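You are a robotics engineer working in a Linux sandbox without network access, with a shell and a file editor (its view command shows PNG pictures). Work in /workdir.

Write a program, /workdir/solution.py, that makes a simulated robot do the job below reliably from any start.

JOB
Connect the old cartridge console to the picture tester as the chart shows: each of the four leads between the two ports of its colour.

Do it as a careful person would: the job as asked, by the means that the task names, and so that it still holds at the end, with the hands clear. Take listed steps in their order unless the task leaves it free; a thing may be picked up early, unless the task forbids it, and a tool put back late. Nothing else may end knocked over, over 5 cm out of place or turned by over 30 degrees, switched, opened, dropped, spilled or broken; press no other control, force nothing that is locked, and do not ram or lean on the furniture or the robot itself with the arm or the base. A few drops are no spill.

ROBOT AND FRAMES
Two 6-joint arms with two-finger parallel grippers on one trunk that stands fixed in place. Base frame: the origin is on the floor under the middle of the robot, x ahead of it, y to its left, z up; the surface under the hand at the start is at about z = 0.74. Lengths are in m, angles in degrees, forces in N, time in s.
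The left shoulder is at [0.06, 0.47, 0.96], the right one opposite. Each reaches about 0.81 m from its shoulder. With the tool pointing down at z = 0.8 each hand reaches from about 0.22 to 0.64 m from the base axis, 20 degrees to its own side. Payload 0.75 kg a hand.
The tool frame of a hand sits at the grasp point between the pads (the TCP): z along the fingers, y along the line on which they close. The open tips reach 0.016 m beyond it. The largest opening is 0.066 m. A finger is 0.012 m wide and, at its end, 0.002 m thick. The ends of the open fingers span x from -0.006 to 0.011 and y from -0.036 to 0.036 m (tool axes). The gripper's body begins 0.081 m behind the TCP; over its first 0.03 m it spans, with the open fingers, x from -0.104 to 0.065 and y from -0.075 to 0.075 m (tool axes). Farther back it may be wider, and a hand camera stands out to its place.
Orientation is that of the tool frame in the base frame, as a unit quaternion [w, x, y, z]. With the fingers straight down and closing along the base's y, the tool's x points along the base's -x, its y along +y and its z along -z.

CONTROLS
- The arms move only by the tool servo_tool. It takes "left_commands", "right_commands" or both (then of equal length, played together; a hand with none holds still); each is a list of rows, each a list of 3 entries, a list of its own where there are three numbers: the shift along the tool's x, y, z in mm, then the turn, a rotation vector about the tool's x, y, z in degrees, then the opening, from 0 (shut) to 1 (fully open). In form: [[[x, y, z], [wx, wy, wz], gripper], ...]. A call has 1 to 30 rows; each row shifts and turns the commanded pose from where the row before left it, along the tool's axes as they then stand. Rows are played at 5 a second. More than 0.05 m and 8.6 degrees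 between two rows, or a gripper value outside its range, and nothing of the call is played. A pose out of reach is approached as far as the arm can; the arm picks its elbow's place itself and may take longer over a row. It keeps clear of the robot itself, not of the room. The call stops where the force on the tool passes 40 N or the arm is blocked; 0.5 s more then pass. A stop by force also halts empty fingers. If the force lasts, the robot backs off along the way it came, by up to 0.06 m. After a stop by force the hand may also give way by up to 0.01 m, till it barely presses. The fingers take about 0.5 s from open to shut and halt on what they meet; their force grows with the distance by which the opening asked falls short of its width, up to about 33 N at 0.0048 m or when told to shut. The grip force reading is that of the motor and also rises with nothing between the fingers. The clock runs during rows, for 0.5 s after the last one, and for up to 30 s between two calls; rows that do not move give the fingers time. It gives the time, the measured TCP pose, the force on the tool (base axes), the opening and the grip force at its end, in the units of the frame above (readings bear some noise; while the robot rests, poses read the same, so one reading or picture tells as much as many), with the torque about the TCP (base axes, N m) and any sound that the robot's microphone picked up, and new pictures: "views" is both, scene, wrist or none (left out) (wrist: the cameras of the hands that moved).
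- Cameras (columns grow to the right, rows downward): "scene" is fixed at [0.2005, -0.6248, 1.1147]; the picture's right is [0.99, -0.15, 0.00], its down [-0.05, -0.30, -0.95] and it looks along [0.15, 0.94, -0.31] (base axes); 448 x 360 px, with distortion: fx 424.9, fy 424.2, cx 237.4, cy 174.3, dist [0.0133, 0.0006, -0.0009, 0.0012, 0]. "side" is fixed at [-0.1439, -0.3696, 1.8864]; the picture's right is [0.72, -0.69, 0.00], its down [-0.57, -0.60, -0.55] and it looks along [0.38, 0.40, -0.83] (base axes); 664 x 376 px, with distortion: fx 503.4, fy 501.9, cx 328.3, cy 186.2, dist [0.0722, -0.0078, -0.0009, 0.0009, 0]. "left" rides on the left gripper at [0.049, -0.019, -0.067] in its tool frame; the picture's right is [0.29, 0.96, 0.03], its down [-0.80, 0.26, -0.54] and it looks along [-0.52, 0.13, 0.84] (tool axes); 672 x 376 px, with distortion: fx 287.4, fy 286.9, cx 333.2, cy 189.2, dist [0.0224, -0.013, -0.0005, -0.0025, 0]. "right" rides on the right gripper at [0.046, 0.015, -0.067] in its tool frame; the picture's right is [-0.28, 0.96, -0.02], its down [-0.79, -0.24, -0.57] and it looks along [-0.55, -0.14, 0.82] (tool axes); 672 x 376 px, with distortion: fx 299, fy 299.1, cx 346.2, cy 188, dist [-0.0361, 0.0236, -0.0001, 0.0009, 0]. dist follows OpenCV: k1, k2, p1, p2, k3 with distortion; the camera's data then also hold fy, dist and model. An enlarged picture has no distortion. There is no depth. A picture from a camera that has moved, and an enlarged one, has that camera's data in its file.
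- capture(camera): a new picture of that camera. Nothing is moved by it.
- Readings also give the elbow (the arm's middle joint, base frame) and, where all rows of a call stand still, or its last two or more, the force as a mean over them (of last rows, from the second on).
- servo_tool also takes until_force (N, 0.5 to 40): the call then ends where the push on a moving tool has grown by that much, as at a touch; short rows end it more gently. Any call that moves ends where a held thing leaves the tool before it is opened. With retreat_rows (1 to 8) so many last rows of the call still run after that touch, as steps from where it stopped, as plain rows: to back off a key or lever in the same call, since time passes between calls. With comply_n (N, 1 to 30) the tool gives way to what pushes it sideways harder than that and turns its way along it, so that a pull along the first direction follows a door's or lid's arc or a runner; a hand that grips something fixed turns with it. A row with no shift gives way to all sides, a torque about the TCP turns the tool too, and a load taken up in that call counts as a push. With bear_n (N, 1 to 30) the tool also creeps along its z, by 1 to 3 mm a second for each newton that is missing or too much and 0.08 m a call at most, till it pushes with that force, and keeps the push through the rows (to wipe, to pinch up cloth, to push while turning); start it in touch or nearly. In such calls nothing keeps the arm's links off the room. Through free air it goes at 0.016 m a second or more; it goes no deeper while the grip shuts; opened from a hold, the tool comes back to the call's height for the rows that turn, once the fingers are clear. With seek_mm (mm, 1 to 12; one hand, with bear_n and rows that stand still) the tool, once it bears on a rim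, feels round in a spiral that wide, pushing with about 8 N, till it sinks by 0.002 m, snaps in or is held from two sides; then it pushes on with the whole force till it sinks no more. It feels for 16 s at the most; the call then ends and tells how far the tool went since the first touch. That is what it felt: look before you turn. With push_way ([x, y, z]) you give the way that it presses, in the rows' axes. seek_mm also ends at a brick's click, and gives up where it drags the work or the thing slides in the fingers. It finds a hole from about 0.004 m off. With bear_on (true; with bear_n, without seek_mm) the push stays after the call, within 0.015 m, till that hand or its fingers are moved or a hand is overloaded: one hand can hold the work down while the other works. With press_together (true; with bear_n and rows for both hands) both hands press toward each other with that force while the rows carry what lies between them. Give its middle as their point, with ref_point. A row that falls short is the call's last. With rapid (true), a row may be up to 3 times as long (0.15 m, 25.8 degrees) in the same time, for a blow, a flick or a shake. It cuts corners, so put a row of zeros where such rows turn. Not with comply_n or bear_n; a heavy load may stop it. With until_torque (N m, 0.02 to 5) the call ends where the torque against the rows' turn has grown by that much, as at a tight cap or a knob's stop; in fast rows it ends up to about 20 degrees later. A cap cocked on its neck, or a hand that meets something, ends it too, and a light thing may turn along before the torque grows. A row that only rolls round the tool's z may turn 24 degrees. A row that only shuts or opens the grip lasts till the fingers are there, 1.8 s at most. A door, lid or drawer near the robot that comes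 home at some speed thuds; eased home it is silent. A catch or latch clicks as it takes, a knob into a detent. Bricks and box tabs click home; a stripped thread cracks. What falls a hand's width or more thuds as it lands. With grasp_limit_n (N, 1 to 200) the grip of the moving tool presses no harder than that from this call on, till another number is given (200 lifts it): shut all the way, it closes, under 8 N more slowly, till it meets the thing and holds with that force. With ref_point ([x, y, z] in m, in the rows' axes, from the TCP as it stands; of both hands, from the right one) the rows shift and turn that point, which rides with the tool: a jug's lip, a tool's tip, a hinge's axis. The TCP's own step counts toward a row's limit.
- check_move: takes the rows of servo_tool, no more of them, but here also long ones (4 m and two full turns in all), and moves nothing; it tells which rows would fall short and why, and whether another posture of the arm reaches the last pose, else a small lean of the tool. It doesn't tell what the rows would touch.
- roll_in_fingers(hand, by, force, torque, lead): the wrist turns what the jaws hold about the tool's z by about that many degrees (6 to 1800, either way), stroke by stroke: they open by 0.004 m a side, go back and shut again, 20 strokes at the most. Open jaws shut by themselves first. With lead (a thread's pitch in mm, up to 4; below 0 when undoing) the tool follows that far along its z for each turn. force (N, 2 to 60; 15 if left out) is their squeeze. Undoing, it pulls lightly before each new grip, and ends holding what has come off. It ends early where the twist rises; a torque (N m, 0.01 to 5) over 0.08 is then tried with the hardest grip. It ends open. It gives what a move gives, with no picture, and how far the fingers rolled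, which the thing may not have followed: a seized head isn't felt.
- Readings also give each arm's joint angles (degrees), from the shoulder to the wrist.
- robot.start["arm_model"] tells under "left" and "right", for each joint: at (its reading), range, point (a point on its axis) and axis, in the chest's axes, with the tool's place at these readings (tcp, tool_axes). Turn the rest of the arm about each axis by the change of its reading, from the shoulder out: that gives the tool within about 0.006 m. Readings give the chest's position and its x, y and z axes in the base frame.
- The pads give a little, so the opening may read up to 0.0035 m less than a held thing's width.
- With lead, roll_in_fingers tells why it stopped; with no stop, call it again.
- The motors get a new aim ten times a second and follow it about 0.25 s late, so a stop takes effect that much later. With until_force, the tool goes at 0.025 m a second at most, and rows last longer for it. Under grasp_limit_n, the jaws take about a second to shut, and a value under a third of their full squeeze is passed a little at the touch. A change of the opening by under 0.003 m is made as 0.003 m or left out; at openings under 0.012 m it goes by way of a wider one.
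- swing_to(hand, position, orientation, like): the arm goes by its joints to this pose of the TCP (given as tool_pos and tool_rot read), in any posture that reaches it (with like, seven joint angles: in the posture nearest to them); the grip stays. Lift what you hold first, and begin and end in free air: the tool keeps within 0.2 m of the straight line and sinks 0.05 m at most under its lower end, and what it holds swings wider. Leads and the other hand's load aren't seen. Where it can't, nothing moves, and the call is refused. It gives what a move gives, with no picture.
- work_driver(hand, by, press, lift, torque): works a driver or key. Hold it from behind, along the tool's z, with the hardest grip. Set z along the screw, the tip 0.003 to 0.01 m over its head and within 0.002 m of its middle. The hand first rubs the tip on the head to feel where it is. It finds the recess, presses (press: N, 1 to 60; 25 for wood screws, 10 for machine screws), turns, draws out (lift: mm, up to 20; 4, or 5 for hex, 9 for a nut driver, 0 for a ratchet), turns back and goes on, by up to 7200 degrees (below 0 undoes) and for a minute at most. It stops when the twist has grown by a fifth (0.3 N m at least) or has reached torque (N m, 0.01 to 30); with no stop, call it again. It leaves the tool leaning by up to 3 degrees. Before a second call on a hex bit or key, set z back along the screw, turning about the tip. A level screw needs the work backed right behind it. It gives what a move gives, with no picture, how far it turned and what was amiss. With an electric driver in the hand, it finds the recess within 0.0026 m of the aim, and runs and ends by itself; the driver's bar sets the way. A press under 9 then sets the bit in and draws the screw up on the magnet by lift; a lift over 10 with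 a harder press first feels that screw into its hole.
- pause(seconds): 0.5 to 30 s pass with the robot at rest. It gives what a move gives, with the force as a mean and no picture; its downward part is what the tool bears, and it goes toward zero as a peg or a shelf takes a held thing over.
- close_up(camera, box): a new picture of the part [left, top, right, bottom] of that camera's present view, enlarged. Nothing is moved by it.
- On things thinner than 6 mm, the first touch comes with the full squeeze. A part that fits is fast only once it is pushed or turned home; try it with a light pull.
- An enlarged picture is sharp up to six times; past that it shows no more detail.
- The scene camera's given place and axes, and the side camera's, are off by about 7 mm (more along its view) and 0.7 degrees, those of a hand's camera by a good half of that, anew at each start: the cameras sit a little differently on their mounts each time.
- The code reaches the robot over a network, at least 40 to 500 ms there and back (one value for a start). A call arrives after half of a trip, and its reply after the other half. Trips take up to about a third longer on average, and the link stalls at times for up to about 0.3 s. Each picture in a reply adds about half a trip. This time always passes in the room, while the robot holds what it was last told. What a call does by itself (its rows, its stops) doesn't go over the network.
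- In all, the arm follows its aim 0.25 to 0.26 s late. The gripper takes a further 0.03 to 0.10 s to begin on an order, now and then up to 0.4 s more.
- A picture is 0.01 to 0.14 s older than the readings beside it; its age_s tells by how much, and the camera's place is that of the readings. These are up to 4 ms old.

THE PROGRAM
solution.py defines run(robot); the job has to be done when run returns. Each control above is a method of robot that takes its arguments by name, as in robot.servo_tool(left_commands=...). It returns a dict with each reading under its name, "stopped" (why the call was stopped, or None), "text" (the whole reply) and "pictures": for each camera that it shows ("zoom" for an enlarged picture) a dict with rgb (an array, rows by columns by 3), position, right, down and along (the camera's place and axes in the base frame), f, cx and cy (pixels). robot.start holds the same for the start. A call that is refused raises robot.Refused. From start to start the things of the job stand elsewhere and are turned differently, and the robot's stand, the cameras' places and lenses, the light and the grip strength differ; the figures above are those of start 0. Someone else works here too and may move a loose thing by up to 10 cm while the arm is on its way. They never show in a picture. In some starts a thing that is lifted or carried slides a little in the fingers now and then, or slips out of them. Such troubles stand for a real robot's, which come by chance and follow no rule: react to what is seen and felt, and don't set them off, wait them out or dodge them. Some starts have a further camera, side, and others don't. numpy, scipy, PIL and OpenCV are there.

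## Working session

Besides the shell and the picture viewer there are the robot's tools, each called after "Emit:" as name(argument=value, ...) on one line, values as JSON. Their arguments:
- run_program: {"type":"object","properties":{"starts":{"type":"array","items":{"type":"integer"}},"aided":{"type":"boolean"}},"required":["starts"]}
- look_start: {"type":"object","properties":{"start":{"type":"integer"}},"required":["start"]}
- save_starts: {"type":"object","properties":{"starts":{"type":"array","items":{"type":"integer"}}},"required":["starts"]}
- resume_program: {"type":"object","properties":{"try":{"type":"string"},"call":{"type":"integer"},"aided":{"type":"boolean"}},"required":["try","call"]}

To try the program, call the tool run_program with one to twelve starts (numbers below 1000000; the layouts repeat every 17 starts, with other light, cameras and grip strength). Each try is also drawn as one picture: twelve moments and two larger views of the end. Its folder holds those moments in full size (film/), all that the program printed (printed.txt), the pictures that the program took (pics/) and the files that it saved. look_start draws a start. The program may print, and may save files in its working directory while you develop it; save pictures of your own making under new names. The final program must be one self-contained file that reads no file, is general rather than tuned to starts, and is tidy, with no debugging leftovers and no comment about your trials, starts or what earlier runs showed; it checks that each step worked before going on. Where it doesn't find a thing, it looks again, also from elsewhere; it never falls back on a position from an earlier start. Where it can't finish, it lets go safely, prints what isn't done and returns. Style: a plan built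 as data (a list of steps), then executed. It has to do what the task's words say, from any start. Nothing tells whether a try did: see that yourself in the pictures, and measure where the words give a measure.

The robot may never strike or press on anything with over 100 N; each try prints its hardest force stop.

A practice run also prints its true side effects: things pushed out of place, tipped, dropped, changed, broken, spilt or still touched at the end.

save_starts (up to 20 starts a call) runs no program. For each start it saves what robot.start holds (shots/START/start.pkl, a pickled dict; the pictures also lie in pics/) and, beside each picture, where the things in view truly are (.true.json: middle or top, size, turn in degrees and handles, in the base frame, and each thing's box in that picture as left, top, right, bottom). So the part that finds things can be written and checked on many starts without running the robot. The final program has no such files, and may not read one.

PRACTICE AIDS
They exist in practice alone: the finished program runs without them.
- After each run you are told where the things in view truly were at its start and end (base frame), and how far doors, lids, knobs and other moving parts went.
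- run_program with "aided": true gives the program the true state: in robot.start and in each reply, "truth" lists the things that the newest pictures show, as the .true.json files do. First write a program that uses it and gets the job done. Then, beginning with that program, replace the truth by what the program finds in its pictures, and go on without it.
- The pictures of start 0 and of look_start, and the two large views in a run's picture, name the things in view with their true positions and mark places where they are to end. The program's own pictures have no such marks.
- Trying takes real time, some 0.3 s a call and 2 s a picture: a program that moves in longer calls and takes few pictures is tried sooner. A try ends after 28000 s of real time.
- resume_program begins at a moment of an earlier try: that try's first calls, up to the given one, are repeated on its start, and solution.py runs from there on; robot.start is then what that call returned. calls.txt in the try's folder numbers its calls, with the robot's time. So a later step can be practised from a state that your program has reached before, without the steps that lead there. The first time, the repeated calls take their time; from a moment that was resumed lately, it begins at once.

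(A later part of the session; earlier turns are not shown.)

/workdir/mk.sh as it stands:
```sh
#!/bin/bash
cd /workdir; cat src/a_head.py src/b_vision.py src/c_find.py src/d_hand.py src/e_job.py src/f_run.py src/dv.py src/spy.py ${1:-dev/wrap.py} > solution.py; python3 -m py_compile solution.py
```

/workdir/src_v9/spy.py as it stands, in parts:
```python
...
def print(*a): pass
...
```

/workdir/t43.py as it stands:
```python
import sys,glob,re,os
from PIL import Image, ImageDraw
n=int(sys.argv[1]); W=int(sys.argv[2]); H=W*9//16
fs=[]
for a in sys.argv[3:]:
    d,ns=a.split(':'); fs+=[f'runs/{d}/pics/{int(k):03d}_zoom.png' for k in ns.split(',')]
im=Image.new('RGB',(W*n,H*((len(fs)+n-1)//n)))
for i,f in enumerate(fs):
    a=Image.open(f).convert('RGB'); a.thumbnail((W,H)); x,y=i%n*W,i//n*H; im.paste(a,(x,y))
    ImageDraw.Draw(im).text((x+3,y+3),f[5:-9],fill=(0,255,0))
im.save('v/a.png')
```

Emit:
run_program(starts=[1700,5102,1709,3409,68009,8507,17012,34016,51003,680010,850008,170006])

```text
start 1700: the program ran to its end; ended at 853 s after 755 calls; force stops 0; side effects: none; picture: runs/064_start1700/film.png
truly, at the start (base frame, m): red lead middle [0.257, 0.157, 0.742]; red plug middle [0.259, 0.441, 0.745], turned 0.0 degrees; red plug middle [0.255, -0.126, 0.745], turned 0.0 degrees; black lead middle [0.322, 0.216, 0.742]; black plug middle [0.345, 0.488, 0.745], turned 18.0 degrees; black plug middle [0.297, -0.063, 0.745], turned -6.0 degrees; yellow lead middle [0.331, 0.152, 0.743]; yellow plug middle [0.328, 0.435, 0.745], turned 0.0 degrees; yellow plug middle [0.334, -0.131, 0.745], turned 1.0 degrees; white lead middle [0.381, 0.189, 0.742]; white plug middle [0.391, 0.472, 0.745], turned -2.0 degrees; white plug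 middle [0.371, -0.095, 0.745], turned -2.0 degrees; picture tester middle [0.465, -0.009, 0.782], turned -83.0 degrees; old cartridge console middle [0.465, 0.316, 0.786], turned -82.0 degrees; wiring chart middle [0.663, 0.103, 0.881], turned -91.0 degrees
truly, at the end (base frame, m): red lead middle [0.281, 0.134, 0.755]; red plug middle [0.403, 0.244, 0.776], turned -94.0 degrees; red plug middle [0.393, 0.005, 0.775], turned 104.0 degrees; black lead middle [0.343, 0.144, 0.753]; black plug middle [0.388, 0.379, 0.775], turned -76.0 degrees; black plug middle [0.413, -0.093, 0.775], turned 100.0 degrees; yellow lead middle [0.323, 0.137, 0.751]; yellow plug middle [0.394, 0.322, 0.775], turned -85.0 degrees; yellow plug middle [0.402, -0.038, 0.776], turned -75.0 degrees; white lead middle [0.294, 0.138, 0.756]; white plug middle [0.399, 0.282, 0.775], turned -82.0 degrees; white plug middle [0.386, 0.044, 0.775], turned -79.0 degrees; old cartridge console middle [0.463, 0.317, 0.786], turned -84.0 degrees
truly, parts that move: light switch rocker turns from -7 (shut) to 7 (open) degrees: 7 at the start, 7 to 7 on the way, 7 at the end

start 5102: the program ran to its end; ended at 991 s after 689 calls; force stops 0; side effects: none; picture: runs/064_start5102/film.png
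truly, at the start (base frame, m): red lead middle [0.332, -0.021, 0.741]; red plug middle [0.387, 0.256, 0.744], turned -11.0 degrees; red plug middle [0.277, -0.299, 0.744], turned -11.0 degrees; black lead middle [0.357, -0.147, 0.742]; black plug middle [0.358, 0.135, 0.745], turned -7.0 degrees; black plug middle [0.352, -0.428, 0.744], turned -1.0 degrees; yellow lead middle [0.354, -0.147, 0.741]; yellow plug middle [0.41, 0.13, 0.744], turned -11.0 degrees; yellow plug middle [0.3, -0.425, 0.744], turned -11.0 degrees; white lead middle [0.388, -0.083, 0.743]; white plug middle [0.438, 0.196, 0.744], turned -12.0 degrees; white plug middle [0.324, -0.357, 0.744], turned 170.0 degrees; old cartridge console middle [0.523, 0.002, 0.784], turned -108.0 degrees; picture tester middle [0.498, -0.245, 0.78], turned -111.0 degrees; wiring chart middle [0.713, -0.116, 0.868], turned -95.0 degrees
truly, at the end (base frame, m): red lead middle [0.351, -0.053, 0.75]; red plug middle [0.443, -0.04, 0.773], turned -106.0 degrees; red plug middle [0.45, -0.192, 0.774], turned 68.0 degrees; black lead middle [0.368, -0.109, 0.751]; black plug middle [0.484, 0.088, 0.773], turned -103.0 degrees; black plug middle [0.413, -0.285, 0.773], turned 70.0 degrees; yellow lead middle [0.36, -0.138, 0.751]; yellow plug middle [0.466, 0.033, 0.773], turned -104.0 degrees; yellow plug middle [0.433, -0.233, 0.775], turned 54.0 degrees; white lead middle [0.378, -0.066, 0.756]; white plug middle [0.454, -0.003, 0.774], turned -109.0 degrees; white plug middle [0.465, -0.156, 0.773], turned -111.0 degrees; picture tester middle [0.5, -0.245, 0.78], turned -112.0 degrees

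start 1709: the program ran to its end; ended at 1362 s after 831 calls; force stops 0; side effects: none; picture: runs/064_start1709/film.png
truly, at the start (base frame, m): red lead middle [0.222, -0.048, 0.733]; red plug middle [0.254, 0.234, 0.736], turned -6.0 degrees; red plug middle [0.19, -0.33, 0.736], turned -7.0 degrees; black lead middle [0.275, -0.036, 0.733]; black plug middle [0.302, 0.247, 0.736], turned -5.0 degrees; black plug middle [0.248, -0.319, 0.736], turned -6.0 degrees; yellow lead middle [0.307, -0.032, 0.733]; yellow plug middle [0.334, 0.25, 0.736], turned -5.0 degrees; yellow plug middle [0.282, -0.315, 0.736], turned -5.0 degrees; white lead middle [0.368, -0.094, 0.733]; white plug middle [0.386, 0.189, 0.736], turned -4.0 degrees; white plug middle [0.351, -0.377, 0.736], turned -4.0 degrees; old cartridge console middle [0.467, 0.111, 0.777], turned -95.0 degrees; picture tester middle [0.434, -0.165, 0.773], turned -95.0 degrees; wiring chart middle [0.643, -0.063, 0.867], turned -95.0 degrees
truly, at the end (base frame, m): red lead middle [0.316, -0.064, 0.744]; red plug middle [0.393, 0.051, 0.767], turned 85.0 degrees; red plug middle [0.401, -0.124, 0.767], turned -76.0 degrees; black lead middle [0.3, -0.025, 0.741]; black plug middle [0.406, 0.189, 0.766], turned -85.0 degrees; black plug middle [0.384, -0.226, 0.766], turned 82.0 degrees; yellow lead middle [0.296, -0.035, 0.745]; yellow plug middle [0.401, 0.13, 0.766], turned -94.0 degrees; yellow plug middle [0.393, -0.169, 0.766], turned 79.0 degrees; white lead middle [0.332, -0.073, 0.751]; white plug middle [0.397, 0.09, 0.766], turned -93.0 degrees; white plug middle [0.407, -0.085, 0.768], turned 63.0 degrees; picture tester middle [0.463, -0.166, 0.773], turned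 -99.0 degrees
make_room tester : stopped in row 1 (right hand): the arm was blocked (hand on something outside); the commanded pose is now the measured one

start 3409: the program ran to its end; ended at 1117 s after 917 calls; force stops 0; side effects: none; picture: runs/064_start3409/film.png
truly, at the start (base frame, m): red lead middle [0.222, -0.048, 0.733]; red plug middle [0.254, 0.234, 0.736], turned -6.0 degrees; red plug middle [0.19, -0.33, 0.736], turned -7.0 degrees; black lead middle [0.275, -0.036, 0.733]; black plug middle [0.302, 0.247, 0.736], turned -5.0 degrees; black plug middle [0.248, -0.319, 0.736], turned -6.0 degrees; yellow lead middle [0.307, -0.032, 0.733]; yellow plug middle [0.334, 0.25, 0.736], turned -5.0 degrees; yellow plug middle [0.282, -0.315, 0.736], turned -5.0 degrees; white lead middle [0.368, -0.094, 0.733]; white plug middle [0.386, 0.189, 0.736], turned -4.0 degrees; white plug middle [0.351, -0.377, 0.736], turned -4.0 degrees; old cartridge console middle [0.467, 0.111, 0.777], turned -95.0 degrees; picture tester middle [0.434, -0.165, 0.773], turned -95.0 degrees; wiring chart middle [0.643, -0.063, 0.867], turned -95.0 degrees
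truly, at the end (base frame, m): red lead middle [0.29, -0.049, 0.746]; red plug middle [0.395, 0.051, 0.766], turned -93.0 degrees; red plug middle [0.392, -0.132, 0.766], turned 85.0 degrees; black lead middle [0.303, -0.026, 0.744]; black plug middle [0.407, 0.188, 0.766], turned -91.0 degrees; black plug middle [0.384, -0.235, 0.766], turned 83.0 degrees; yellow lead middle [0.308, -0.033, 0.745]; yellow plug middle [0.401, 0.13, 0.766], turned -92.0 degrees; yellow plug middle [0.388, -0.178, 0.767], turned -90.0 degrees; white lead middle [0.317, -0.06, 0.746]; white plug middle [0.398, 0.09, 0.766], turned 81.0 degrees; white plug middle [0.396, -0.093, 0.765], turned -96.0 degrees; picture tester middle [0.457, -0.17, 0.773], turned -95.0 degrees
make_room tester : stopped in row 1 (right hand): the arm was blocked (hand on something outside); the commanded pose is now the measured one
connect tester red: stopped in row 3 (right hand): the held thing left the tool; the commanded pose is now the measured one

start 68009: the program ran to its end; ended at 1028 s after 828 calls; force stops 0; side effects: none; picture: runs/064_start68009/film.png
truly, at the start (base frame, m): red lead middle [0.222, -0.048, 0.733]; red plug middle [0.254, 0.234, 0.736], turned -6.0 degrees; red plug middle [0.19, -0.33, 0.736], turned -7.0 degrees; black lead middle [0.275, -0.036, 0.733]; black plug middle [0.302, 0.247, 0.736], turned -5.0 degrees; black plug middle [0.248, -0.319, 0.736], turned -6.0 degrees; yellow lead middle [0.307, -0.032, 0.733]; yellow plug middle [0.334, 0.25, 0.736], turned -5.0 degrees; yellow plug middle [0.282, -0.315, 0.736], turned -5.0 degrees; white lead middle [0.368, -0.094, 0.733]; white plug middle [0.386, 0.189, 0.736], turned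 -4.0 degrees; white plug middle [0.351, -0.377, 0.736], turned -4.0 degrees; old cartridge console middle [0.467, 0.111, 0.777], turned -95.0 degrees; picture tester middle [0.434, -0.165, 0.773], turned -95.0 degrees; wiring chart middle [0.643, -0.063, 0.867], turned -95.0 degrees
truly, at the end (base frame, m): red lead middle [0.322, -0.052, 0.744]; red plug middle [0.39, 0.054, 0.766], turned 82.0 degrees; red plug middle [0.396, -0.133, 0.767], turned 80.0 degrees; black lead middle [0.306, -0.019, 0.742]; black plug middle [0.407, 0.192, 0.766], turned -89.0 degrees; black plug middle [0.388, -0.236, 0.767], turned 83.0 degrees; yellow lead middle [0.284, -0.022, 0.743]; yellow plug middle [0.4, 0.133, 0.766], turned -94.0 degrees; yellow plug middle [0.393, -0.179, 0.767], turned 83.0 degrees; white lead middle [0.327, -0.067, 0.752]; white plug middle [0.394, 0.093, 0.766], turned -95.0 degrees; white plug middle [0.4, -0.094, 0.768], turned 75.0 degrees; light switch rocker middle [0.696, -0.51, 1.183], turned to 7.0 degrees (shut -7.0, open 7.0); picture tester middle [0.462, -0.17, 0.773], turned -95.0 degrees
truly, parts that move: light switch rocker turns from -7 (shut) to 7 (open) degrees: 7 at the start, 7 to 7 on the way, 7 at the end
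connect tester red: stopped in row 3 (right hand): the held thing left the tool; the commanded pose is now the measured one

start 8507: the program ran to its end; ended at 1342 s after 1009 calls; force stops 0; side effects: none; picture: runs/064_start8507/film.png
truly, at the start (base frame, m): red lead middle [0.271, 0.061, 0.74]; red plug middle [0.259, 0.344, 0.743], turned 2.0 degrees; red plug middle [0.283, -0.221, 0.743], turned 2.0 degrees; black lead middle [0.37, -0.059, 0.74]; black plug middle [0.317, 0.218, 0.743], turned 11.0 degrees; black plug middle [0.422, -0.336, 0.743], turned 7.0 degrees; yellow lead middle [0.411, 0.067, 0.743]; yellow plug middle [0.444, 0.345, 0.743], turned 173.0 degrees; yellow plug middle [0.363, -0.209, 0.743], turned -9.0 degrees; white lead middle [0.401, 0.005, 0.74]; white plug middle [0.368, 0.285, 0.743], turned 8.0 degrees; white plug middle [0.444, -0.274, 0.743], turned 8.0 degrees; old cartridge console middle [0.51, 0.162, 0.783], turned -87.0 degrees; picture tester middle [0.498, -0.113, 0.778], turned -87.0 degrees; wiring chart middle [0.706, 0.009, 0.868], turned -87.0 degrees
truly, at the end (base frame, m): red lead middle [0.318, 0.036, 0.761]; red plug middle [0.445, 0.107, 0.784], turned -116.0 degrees; red plug middle [0.432, -0.086, 0.772], turned 92.0 degrees; black lead middle [0.382, 0.001, 0.749]; black plug middle [0.446, 0.239, 0.772], turned -85.0 degrees; black plug middle [0.437, -0.185, 0.773], turned 87.0 degrees; yellow lead middle [0.379, 0.059, 0.749]; yellow plug middle [0.446, 0.183, 0.772], turned 88.0 degrees; yellow plug middle [0.434, -0.13, 0.773], turned -82.0 degrees; white lead middle [0.364, -0.005, 0.753]; white plug middle [0.446, 0.145, 0.772], turned 94.0 degrees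; white plug middle [0.43, -0.049, 0.772], turned 94.0 degrees; old cartridge console middle [0.511, 0.172, 0.783], turned -89.0 degrees
connect console red: the plug has slipped out of the fingers
connect console red: the fingers do not meet anything
connect console red: the fingers do not meet anything
connect console red: the plug has slipped out of the fingers
connect console red: the plug has slipped out of the fingers
connect console red: the fingers do not meet anything
Not done: the red lead is not connected to the console.

start 17012: the program ran to its end; ended at 926 s after 711 calls; force stops 0; side effects: none; picture: runs/064_start17012/film.png
truly, at the start (base frame, m): red lead middle [0.266, 0.068, 0.748]; red plug middle [0.247, 0.351, 0.751], turned 4.0 degrees; red plug middle [0.285, -0.214, 0.751], turned 4.0 degrees; black lead middle [0.299, 0.102, 0.748]; black plug middle [0.284, 0.385, 0.751], turned 3.0 degrees; black plug middle [0.315, -0.182, 0.751], turned 3.0 degrees; yellow lead middle [0.382, -0.013, 0.748]; yellow plug middle [0.343, 0.267, 0.751], turned 8.0 degrees; yellow plug middle [0.422, -0.293, 0.751], turned 8.0 degrees; white lead middle [0.428, 0.07, 0.748]; white plug middle [0.415, 0.353, 0.751], turned 0.0 degrees; white plug middle [0.442, -0.213, 0.751], turned 3.0 degrees; picture tester middle [0.506, -0.038, 0.786], turned -86.0 degrees; old cartridge console middle [0.485, 0.204, 0.79], turned -81.0 degrees
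truly, at the end (base frame, m): red lead middle [0.321, 0.064, 0.758]; red plug middle [0.426, 0.141, 0.78], turned -88.0 degrees; red plug middle [0.439, -0.011, 0.78], turned 94.0 degrees; black lead middle [0.324, 0.082, 0.757]; black plug middle [0.414, 0.274, 0.779], turned -80.0 degrees; black plug middle [0.445, -0.11, 0.78], turned 94.0 degrees; yellow lead middle [0.374, 0.007, 0.76]; yellow plug middle [0.419, 0.217, 0.78], turned -82.0 degrees; yellow plug middle [0.441, -0.055, 0.78], turned 91.0 degrees; white lead middle [0.362, 0.075, 0.758]; white plug middle [0.421, 0.179, 0.779], turned -81.0 degrees; white plug middle [0.437, 0.027, 0.78], turned -85.0 degrees; old cartridge console middle [0.486, 0.212, 0.79], turned -85.0 degrees
truly, parts that move: light switch rocker turns from -7 (shut) to 7 (open) degrees: 7 at the start, 7 to 7 on the way, 7 at the end

start 34016: the program ran to its end; ended at 1078 s after 662 calls; force stops 0; side effects: none; picture: runs/064_start34016/film.png
truly, at the start (base frame, m): red lead middle [0.261, 0.017, 0.737]; red plug middle [0.237, 0.299, 0.74], turned 5.0 degrees; red plug middle [0.285, -0.265, 0.74], turned 5.0 degrees; black lead middle [0.305, -0.025, 0.737]; black plug middle [0.286, 0.258, 0.74], turned 4.0 degrees; black plug middle [0.324, -0.308, 0.74], turned 4.0 degrees; yellow lead middle [0.34, 0.015, 0.737]; yellow plug middle [0.317, 0.297, 0.74], turned 5.0 degrees; yellow plug middle [0.363, -0.267, 0.74], turned 5.0 degrees; white lead middle [0.393, 0.036, 0.737]; white plug middle [0.383, 0.319, 0.74], turned 2.0 degrees; white plug middle [0.403, -0.248, 0.74], turned 2.0 degrees; old cartridge console middle [0.469, 0.17, 0.78], turned -83.0 degrees; picture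 tester middle [0.489, -0.143, 0.776], turned -90.0 degrees; wiring chart middle [0.671, 0.037, 0.872], turned -83.0 degrees
truly, at the end (base frame, m): red lead middle [0.298, 0.011, 0.756]; red plug middle [0.407, 0.106, 0.77], turned -87.0 degrees; red plug middle [0.421, -0.114, 0.769], turned -88.0 degrees; black lead middle [0.334, 0.002, 0.747]; black plug middle [0.401, 0.241, 0.769], turned -83.0 degrees; black plug middle [0.422, -0.215, 0.771], turned 88.0 degrees; yellow lead middle [0.322, 0.015, 0.748]; yellow plug middle [0.403, 0.183, 0.77], turned -89.0 degrees; yellow plug middle [0.422, -0.159, 0.77], turned -85.0 degrees; white lead middle [0.332, 0.025, 0.756]; white plug middle [0.405, 0.144, 0.77], turned 93.0 degrees; white plug middle [0.421, -0.075, 0.77], turned -88.0 degrees; old cartridge console middle [0.47, 0.175, 0.78], turned -87.0 degrees; picture tester middle [0.489, -0.144, 0.776], turned -89.0 degrees

start 51003: the program ran to its end; ended at 1174 s after 856 calls; force stops 0; side effects: none; picture: runs/064_start51003/film.png
truly, at the start (base frame, m): red lead middle [0.238, -0.036, 0.745]; red plug middle [0.256, 0.247, 0.748], turned -4.0 degrees; red plug middle [0.221, -0.318, 0.748], turned -4.0 degrees; black lead middle [0.288, -0.028, 0.745]; black plug middle [0.299, 0.255, 0.748], turned -2.0 degrees; black plug middle [0.278, -0.312, 0.748], turned -2.0 degrees; yellow lead middle [0.333, -0.107, 0.745]; yellow plug middle [0.312, 0.175, 0.748], turned 5.0 degrees; yellow plug middle [0.358, -0.389, 0.748], turned 4.0 degrees; white lead middle [0.371, -0.007, 0.745]; white plug middle [0.387, 0.272, 0.748], turned -6.0 degrees; white plug middle [0.33, -0.28, 0.748], turned -25.0 degrees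; picture tester middle [0.445, -0.195, 0.783], turned -83.0 degrees; old cartridge console middle [0.458, 0.051, 0.787], turned -92.0 degrees; wiring chart middle [0.642, -0.02, 0.884], turned -93.0 degrees
truly, at the end (base frame, m): red lead middle [0.299, -0.053, 0.759]; red plug middle [0.387, 0.002, 0.777], turned 83.0 degrees; red plug middle [0.379, -0.182, 0.777], turned -77.0 degrees; black lead middle [0.303, -0.072, 0.759]; black plug middle [0.403, 0.133, 0.776], turned -90.0 degrees; black plug middle [0.398, -0.278, 0.776], turned 98.0 degrees; yellow lead middle [0.317, -0.114, 0.755]; yellow plug middle [0.396, 0.077, 0.776], turned -95.0 degrees; yellow plug middle [0.387, -0.224, 0.777], turned 93.0 degrees; white lead middle [0.323, -0.067, 0.758]; white plug middle [0.39, 0.039, 0.776], turned -94.0 degrees; white plug middle [0.372, -0.145, 0.777], turned -80.0 degrees; picture tester middle [0.449, -0.2, 0.783], turned -79.0 degrees; light switch rocker middle [0.722, -0.496, 1.195], turned to 7.0 degrees (shut -7.0, open 7.0)
truly, parts that move: light switch rocker turns from -7 (shut) to 7 (open) degrees: 7 at the start, 7 to 7 on the way, 7 at the end
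connect tester red: stopped (right hand): the held thing left the tool; the commanded pose is now the measured one

start 680010: the program ran to its end; ended at 1272 s after 984 calls; force stops 1, the hardest at 47 N; side effects: none; picture: runs/064_start680010/film.png
truly, at the start (base frame, m): red lead middle [0.34, 0.16, 0.736]; red plug middle [0.399, 0.436, 0.739], turned -14.0 degrees; red plug middle [0.28, -0.115, 0.739], turned -6.0 degrees; black lead middle [0.339, 0.089, 0.739]; black plug middle [0.344, 0.37, 0.739], turned -4.0 degrees; black plug middle [0.297, -0.187, 0.739], turned 166.0 degrees; yellow lead middle [0.364, 0.086, 0.736]; yellow plug middle [0.393, 0.368, 0.739], turned -7.0 degrees; yellow plug middle [0.337, -0.197, 0.739], turned -5.0 degrees; white lead middle [0.401, 0.065, 0.736]; white plug middle [0.428, 0.348, 0.739], turned -5.0 degrees; white plug middle [0.374, -0.217, 0.739], turned -5.0 degrees; picture tester middle [0.485, -0.048, 0.776], turned -97.0 degrees; old cartridge console middle [0.519, 0.241, 0.78], turned -89.0 degrees; wiring chart middle [0.694, 0.074, 0.861], turned -92.0 degrees
truly, at the end (base frame, m): red lead middle [0.343, 0.128, 0.75]; red plug middle [0.45, 0.173, 0.77], turned -92.0 degrees; red plug middle [0.427, -0.002, 0.77], turned 77.0 degrees; black lead middle [0.342, 0.088, 0.746]; black plug middle [0.449, 0.31, 0.769], turned -88.0 degrees; black plug middle [0.407, -0.103, 0.77], turned -97.0 degrees; yellow lead middle [0.345, 0.073, 0.751]; yellow plug middle [0.449, 0.252, 0.769], turned -88.0 degrees; yellow plug middle [0.418, -0.046, 0.769], turned 82.0 degrees; white lead middle [0.356, 0.062, 0.753]; white plug middle [0.449, 0.212, 0.768], turned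 -83.0 degrees; white plug middle [0.42, -0.081, 0.756], turned -107.0 degrees; old cartridge console middle [0.517, 0.241, 0.78], turned -89.0 degrees
truly, parts that move: light switch rocker turns from -7 (shut) to 7 (open) degrees: 7 at the start, 7 to 7 on the way, 7 at the end
connect tester white: stopped in row 1 (right hand): the force on the tool passed its limit at 47 N (the readings are from after the stop); the commanded pose is now the measured one
connect tester white: no white plug is to be seen
connect tester white: no white plug is to be seen
connect tester white: no white plug is to be seen
connect tester white: no white plug is to be seen
connect tester white: no white plug is to be seen
Not done: the white lead is not connected to the tester.

start 850008: the program ran to its end; ended at 1028 s after 710 calls; force stops 0; side effects: none; picture: runs/064_start850008/film.png
truly, at the start (base frame, m): red lead middle [0.294, 0.077, 0.737]; red plug middle [0.31, 0.359, 0.74], turned -3.0 degrees; red plug middle [0.277, -0.206, 0.74], turned -3.0 degrees; black lead middle [0.321, 0.141, 0.737]; black plug middle [0.321, 0.425, 0.74], turned 0.0 degrees; black plug middle [0.321, -0.142, 0.74], turned 0.0 degrees; yellow lead middle [0.396, 0.175, 0.737]; yellow plug middle [0.431, 0.456, 0.74], turned -7.0 degrees; yellow plug middle [0.36, -0.105, 0.74], turned -7.0 degrees; white lead middle [0.404, 0.079, 0.738]; white plug middle [0.398, 0.361, 0.74], turned 1.0 degrees; white plug middle [0.408, -0.204, 0.74], turned 1.0 degrees; old cartridge console middle [0.518, 0.225, 0.778], turned -101.0 degrees; picture tester middle [0.514, -0.037, 0.774], turned -99.0 degrees; wiring chart middle [0.712, 0.101, 0.866], turned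 -91.0 degrees
truly, at the end (base frame, m): red lead middle [0.326, 0.081, 0.747]; red plug middle [0.439, 0.18, 0.768], turned -93.0 degrees; red plug middle [0.458, -0.004, 0.769], turned -61.0 degrees; black lead middle [0.358, 0.123, 0.746]; black plug middle [0.466, 0.308, 0.768], turned 45.0 degrees; black plug middle [0.447, -0.099, 0.768], turned 81.0 degrees; yellow lead middle [0.378, 0.084, 0.746]; yellow plug middle [0.454, 0.253, 0.768], turned -97.0 degrees; yellow plug middle [0.453, -0.046, 0.769], turned -97.0 degrees; white lead middle [0.368, 0.078, 0.748]; white plug middle [0.447, 0.217, 0.768], turned -102.0 degrees; white plug middle [0.462, 0.034, 0.768], turned 87.0 degrees; old cartridge console middle [0.515, 0.229, 0.778], turned -102.0 degrees

start 170006: the program ran to its end; ended at 853 s after 686 calls; force stops 0; side effects: none; picture: runs/064_start170006/film.png
truly, at the start (base frame, m): red lead middle [0.294, 0.101, 0.749]; red plug middle [0.267, 0.383, 0.752], turned 5.0 degrees; red plug middle [0.32, -0.181, 0.752], turned 5.0 degrees; black lead middle [0.333, 0.031, 0.749]; black plug middle [0.316, 0.314, 0.752], turned 3.0 degrees; black plug middle [0.351, -0.252, 0.752], turned 3.0 degrees; yellow lead middle [0.381, 0.124, 0.749]; yellow plug middle [0.356, 0.406, 0.752], turned 5.0 degrees; yellow plug middle [0.406, -0.158, 0.752], turned 5.0 degrees; white lead middle [0.415, 0.121, 0.749]; white plug middle [0.389, 0.403, 0.752], turned 5.0 degrees; white plug middle [0.44, -0.162, 0.752], turned 5.0 degrees; old cartridge console middle [0.492, 0.295, 0.791], turned -85.0 degrees; picture tester middle [0.536, -0.012, 0.787], turned -84.0 degrees; wiring chart middle [0.72, 0.134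, 0.883], turned -86.0 degrees
truly, at the end (base frame, m): red lead middle [0.322, 0.103, 0.76]; red plug middle [0.43, 0.225, 0.781], turned -88.0 degrees; red plug middle [0.466, 0.01, 0.782], turned 68.0 degrees; black lead middle [0.379, 0.117, 0.758]; black plug middle [0.421, 0.359, 0.78], turned -75.0 degrees; black plug middle [0.478, -0.089, 0.782], turned 88.0 degrees; yellow lead middle [0.365, 0.127, 0.756]; yellow plug middle [0.424, 0.302, 0.781], turned 91.0 degrees; yellow plug middle [0.471, -0.034, 0.782], turned 93.0 degrees; white lead middle [0.384, 0.117, 0.76]; white plug middle [0.428, 0.263, 0.781], turned -85.0 degrees; white plug middle [0.462, 0.048, 0.781], turned -82.0 degrees; old cartridge console middle [0.492, 0.295, 0.791], turned -86.0 degrees
```

```bash
cd /workdir && cp -r src src_v10; cp solution.py solution_v10.py; cat > t47.py <<'E'
import glob,json,os,sys
for d in sys.argv[1:]:
    print(d)
    fs=sorted(glob.glob(f'/workdir/runs/{d}/pics/*_zoom.json'),key=lambda f:int(os.path.basename(f).split('_')[0]))
    out=[(int(os.path.basename(f).split('_')[0]),json.load(open(f))['f']) for f in fs]; last=0
    for i,(a,b,c) in enumerate(zip(out,out[1:],out[2:])):
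        if b[0]+1==c[0] and abs(b[1]-c[1])<1 and abs(a[1]-b[1])<1: print(' inspect',c[0],'before:',','.join(str(o[0]) for o in out[max(last,i-16):i])); last=i+3
E
python t47.py 064_start8507 064_start680010
```

```text
064_start8507
 inspect 524 before: 464,465,470,472,473,475,484,485,487,488,490,491,500,501,503,504
 inspect 577 before: 527,529,531,533,536,541,545
 inspect 619 before: 581,585,588
 inspect 916 before: 819,846,849,852,868,869,875,881,882,889,898,899,901,902,904,905
 inspect 927 before: 
 inspect 960 before: 932,934,937,945
 inspect 1003 before: 965,967,969,978,979,981,982,984,985,987,988
 inspect 1047 before: 1007,1012,1015
 inspect 1057 before: 
 inspect 1067 before: 
064_start680010
 inspect 775 before: 728,729,732,733,735,736,738,739,741,742,744,745,747,748,751,752
 inspect 810 before: 778,780,783,785,788,791,793,795,797,799,801
 inspect 846 before: 813,816,818,820,824,827,829,831,833,835,837
 inspect 908 before: 850,853,857,873,874,878,880,881,883,892,893,895,896
 inspect 918 before: 
 inspect 956 before: 924,926,929,931,934,937,939,941,943,945,947
 inspect 992 before: 959,961,963,965,970,973,975,977,979,981,983
 inspect 1027 before: 995,997,999,1001,1004,1008,1010,1012,1014,1016,1018
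 inspect 1032 before: 
 inspect 1044 before: 
```

```bash
cd /workdir && python t43.py 5 340 064_start8507:464,465,473,484,487,490,500,503,504,524,536,545,577,588,937 064_start680010:729,733,739,745,751,752,775,783,785,797
```

```text
(no output)
```

View /workdir/v/a.png

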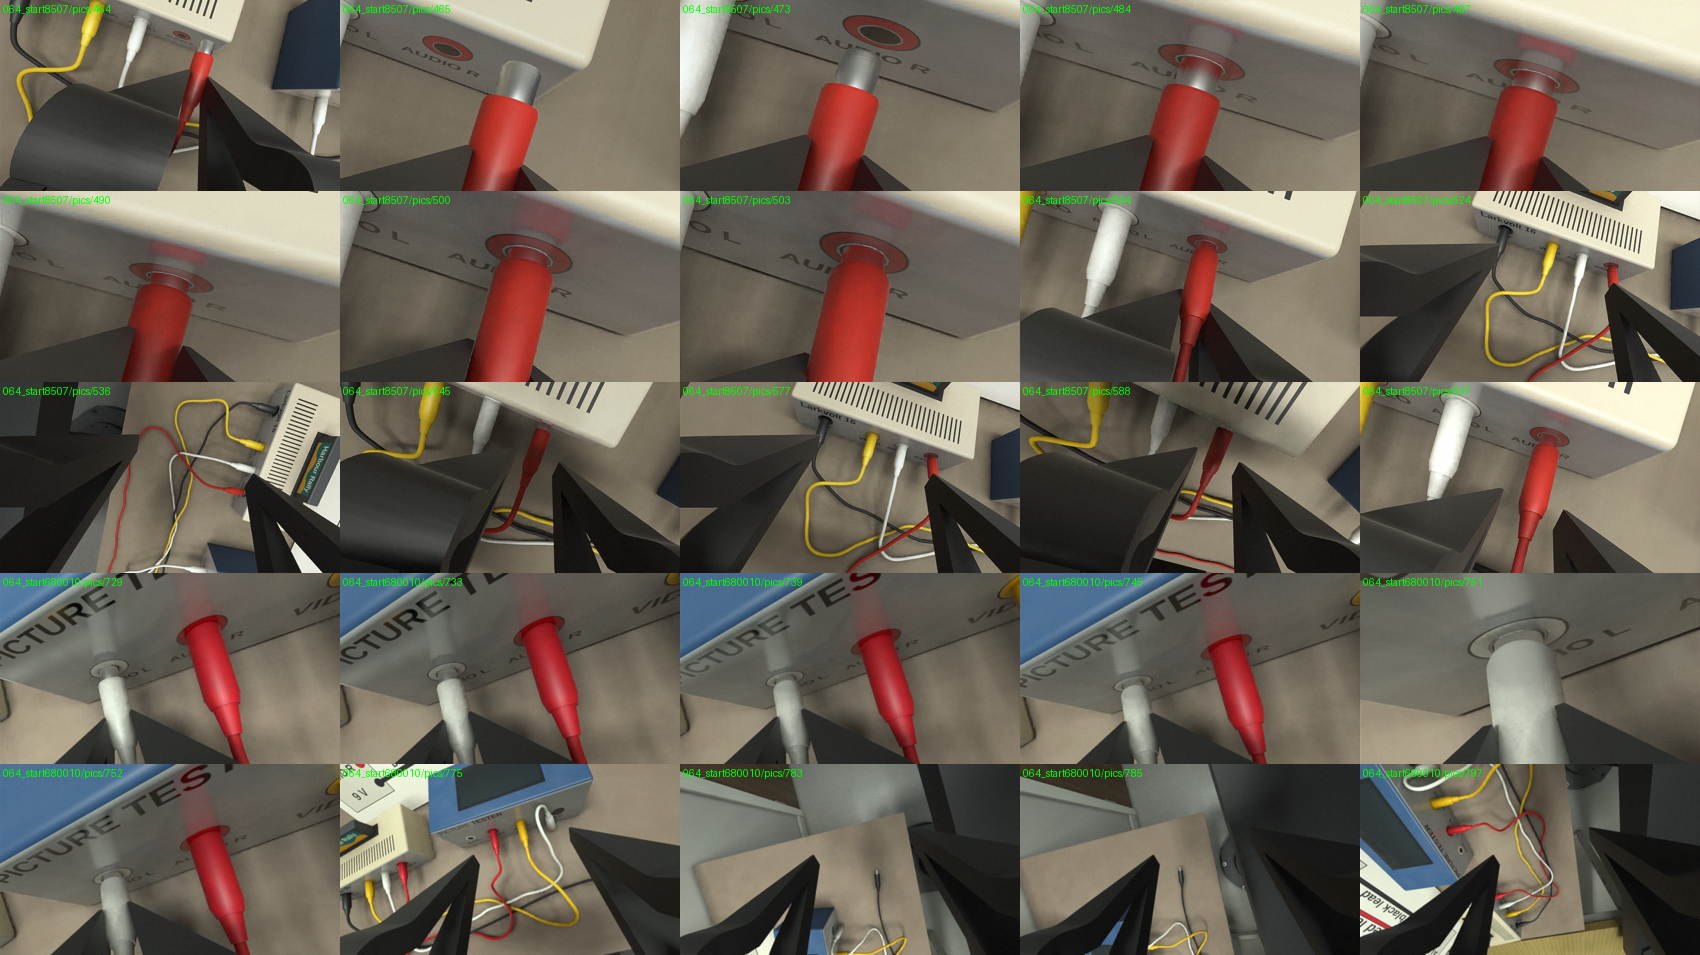

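```bash
cd /workdir && ./mk.sh; python - <<'E'
L=[l.split() for l in open('/workdir/runs/064_start680010/calls.txt')]
s=''.join({'servo_tool':'.','close_up':'P','swing_to':'S'}[l[-1]] for l in L)
for i in range(600,800,100): print(i,s[i:i+100])
E
```

```text
600 ..........S..............SSPS.P..P............SS.PP....P.PP...P........PP.PP.PP.PP.PP.PP.PP.PP.PP...
700 ...S.....SSSSSSPSPPSSPSPSPSPSSPSSPSPSPSPSPSPSSSSSPSPPSSPSPSPSPSSSPSSPSPSPSPSPSPSSSSSPSPPSSPS.P...P..
```

Emit:
run_program(starts=[8507,680010,3409,1709])

```text
start 8507: the program ran to its end; ended at 875 s after 706 calls; force stops 0; side effects: none; picture: runs/065_start8507/film.png
truly, at the start (base frame, m): red lead middle [0.271, 0.061, 0.74]; red plug middle [0.259, 0.344, 0.743], turned 2.0 degrees; red plug middle [0.283, -0.221, 0.743], turned 2.0 degrees; black lead middle [0.37, -0.059, 0.74]; black plug middle [0.317, 0.218, 0.743], turned 11.0 degrees; black plug middle [0.422, -0.336, 0.743], turned 7.0 degrees; yellow lead middle [0.411, 0.067, 0.743]; yellow plug middle [0.444, 0.345, 0.743], turned 173.0 degrees; yellow plug middle [0.363, -0.209, 0.743], turned -9.0 degrees; white lead middle [0.401, 0.005, 0.74]; white plug middle [0.368, 0.285, 0.743], turned 8.0 degrees; white plug middle [0.444, -0.274, 0.743], turned 8.0 degrees; old cartridge console middle [0.51, 0.162, 0.783], turned -87.0 degrees; picture tester middle [0.498, -0.113, 0.778], turned -87.0 degrees; wiring chart middle [0.706, 0.009, 0.868], turned -87.0 degrees
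truly, at the end (base frame, m): red lead middle [0.312, 0.033, 0.754]; red plug middle [0.443, 0.1, 0.773], turned -97.0 degrees; red plug middle [0.43, -0.094, 0.773], turned 93.0 degrees; black lead middle [0.371, -0.005, 0.75]; black plug middle [0.441, 0.232, 0.772], turned -84.0 degrees; black plug middle [0.441, -0.192, 0.773], turned 90.0 degrees; yellow lead middle [0.371, 0.05, 0.75]; yellow plug middle [0.442, 0.176, 0.772], turned 88.0 degrees; yellow plug middle [0.435, -0.137, 0.773], turned 96.0 degrees; white lead middle [0.357, 0.0, 0.751]; white plug middle [0.442, 0.138, 0.772], turned 94.0 degrees; white plug middle [0.425, -0.056, 0.772], turned 99.0 degrees; old cartridge console middle [0.507, 0.165, 0.783], turned -89.0 degrees

start 680010: the program ran to its end; ended at 1012 s after 801 calls; force stops 0; side effects: none; picture: runs/065_start680010/film.png
truly, at the start (base frame, m): red lead middle [0.34, 0.16, 0.736]; red plug middle [0.399, 0.436, 0.739], turned -14.0 degrees; red plug middle [0.28, -0.115, 0.739], turned -6.0 degrees; black lead middle [0.339, 0.089, 0.739]; black plug middle [0.344, 0.37, 0.739], turned -4.0 degrees; black plug middle [0.297, -0.187, 0.739], turned 166.0 degrees; yellow lead middle [0.364, 0.086, 0.736]; yellow plug middle [0.393, 0.368, 0.739], turned -7.0 degrees; yellow plug middle [0.337, -0.197, 0.739], turned -5.0 degrees; white lead middle [0.401, 0.065, 0.736]; white plug middle [0.428, 0.348, 0.739], turned -5.0 degrees; white plug middle [0.374, -0.217, 0.739], turned -5.0 degrees; picture tester middle [0.485, -0.048, 0.776], turned -97.0 degrees; old cartridge console middle [0.519, 0.241, 0.78], turned -89.0 degrees; wiring chart middle [0.694, 0.074, 0.861], turned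 -92.0 degrees
truly, at the end (base frame, m): red lead middle [0.338, 0.125, 0.748]; red plug middle [0.453, 0.171, 0.769], turned -89.0 degrees; red plug middle [0.419, -0.013, 0.768], turned 95.0 degrees; black lead middle [0.343, 0.086, 0.746]; black plug middle [0.449, 0.309, 0.769], turned -87.0 degrees; black plug middle [0.412, -0.115, 0.77], turned -95.0 degrees; yellow lead middle [0.346, 0.071, 0.747]; yellow plug middle [0.451, 0.25, 0.769], turned -88.0 degrees; yellow plug middle [0.416, -0.058, 0.769], turned 86.0 degrees; white lead middle [0.358, 0.065, 0.751]; white plug middle [0.452, 0.211, 0.768], turned -83.0 degrees; white plug middle [0.423, 0.026, 0.769], turned -96.0 degrees; old cartridge console middle [0.519, 0.24, 0.78], turned -88.0 degrees
truly, parts that move: light switch rocker turns from -7 (shut) to 7 (open) degrees: 7 at the start, 7 to 7 on the way, 7 at the end

start 3409: the program ran to its end; ended at 1155 s after 934 calls; force stops 0; side effects: none; picture: runs/065_start3409/film.png
truly, at the start (base frame, m): red lead middle [0.222, -0.048, 0.733]; red plug middle [0.254, 0.234, 0.736], turned -6.0 degrees; red plug middle [0.19, -0.33, 0.736], turned -7.0 degrees; black lead middle [0.275, -0.036, 0.733]; black plug middle [0.302, 0.247, 0.736], turned -5.0 degrees; black plug middle [0.248, -0.319, 0.736], turned -6.0 degrees; yellow lead middle [0.307, -0.032, 0.733]; yellow plug middle [0.334, 0.25, 0.736], turned -5.0 degrees; yellow plug middle [0.282, -0.315, 0.736], turned -5.0 degrees; white lead middle [0.368, -0.094, 0.733]; white plug middle [0.386, 0.189, 0.736], turned -4.0 degrees; white plug middle [0.351, -0.377, 0.736], turned -4.0 degrees; old cartridge console middle [0.467,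 0.111, 0.777], turned -95.0 degrees; picture tester middle [0.434, -0.165, 0.773], turned -95.0 degrees; wiring chart middle [0.643, -0.063, 0.867], turned -95.0 degrees
truly, at the end (base frame, m): red lead middle [0.258, -0.064, 0.742]; red plug middle [0.392, 0.052, 0.767], turned -100.0 degrees; red plug middle [0.177, -0.307, 0.736], turned -13.0 degrees; black lead middle [0.306, -0.027, 0.741]; black plug middle [0.406, 0.19, 0.766], turned -86.0 degrees; black plug middle [0.385, -0.235, 0.767], turned 83.0 degrees; yellow lead middle [0.284, -0.023, 0.744]; yellow plug middle [0.399, 0.131, 0.766], turned -94.0 degrees; yellow plug middle [0.39, -0.178, 0.766], turned -92.0 degrees; white lead middle [0.321, -0.067, 0.747]; white plug middle [0.395, 0.091, 0.766], turned -91.0 degrees; white plug middle [0.398, -0.093, 0.766], turned -97.0 degrees; picture tester middle [0.459, -0.17, 0.773], turned -95.0 degrees

start 1709: the program ran to its end; ended at 1298 s after 807 calls; force stops 0; side effects: none; picture: runs/065_start1709/film.png
truly, at the start (base frame, m): red lead middle [0.222, -0.048, 0.733]; red plug middle [0.254, 0.234, 0.736], turned -6.0 degrees; red plug middle [0.19, -0.33, 0.736], turned -7.0 degrees; black lead middle [0.275, -0.036, 0.733]; black plug middle [0.302, 0.247, 0.736], turned -5.0 degrees; black plug middle [0.248, -0.319, 0.736], turned -6.0 degrees; yellow lead middle [0.307, -0.032, 0.733]; yellow plug middle [0.334, 0.25, 0.736], turned -5.0 degrees; yellow plug middle [0.282, -0.315, 0.736], turned -5.0 degrees; white lead middle [0.368, -0.094, 0.733]; white plug middle [0.386, 0.189, 0.736], turned -4.0 degrees; white plug middle [0.351, -0.377, 0.736], turned -4.0 degrees; old cartridge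 console middle [0.467, 0.111, 0.777], turned -95.0 degrees; picture tester middle [0.434, -0.165, 0.773], turned -95.0 degrees; wiring chart middle [0.643, -0.063, 0.867], turned -95.0 degrees
truly, at the end (base frame, m): red lead middle [0.302, -0.057, 0.744]; red plug middle [0.392, 0.051, 0.766], turned 84.0 degrees; red plug middle [0.393, -0.128, 0.767], turned 67.0 degrees; black lead middle [0.304, -0.027, 0.745]; black plug middle [0.407, 0.189, 0.766], turned -90.0 degrees; black plug middle [0.383, -0.231, 0.766], turned 83.0 degrees; yellow lead middle [0.293, -0.032, 0.741]; yellow plug middle [0.4, 0.13, 0.766], turned -92.0 degrees; yellow plug middle [0.389, -0.174, 0.766], turned 82.0 degrees; white lead middle [0.33, -0.074, 0.751]; white plug middle [0.397, 0.091, 0.766], turned -93.0 degrees; white plug middle [0.398, -0.089, 0.767], turned 82.0 degrees; picture tester middle [0.458, -0.168, 0.773], turned -97.0 degrees
```

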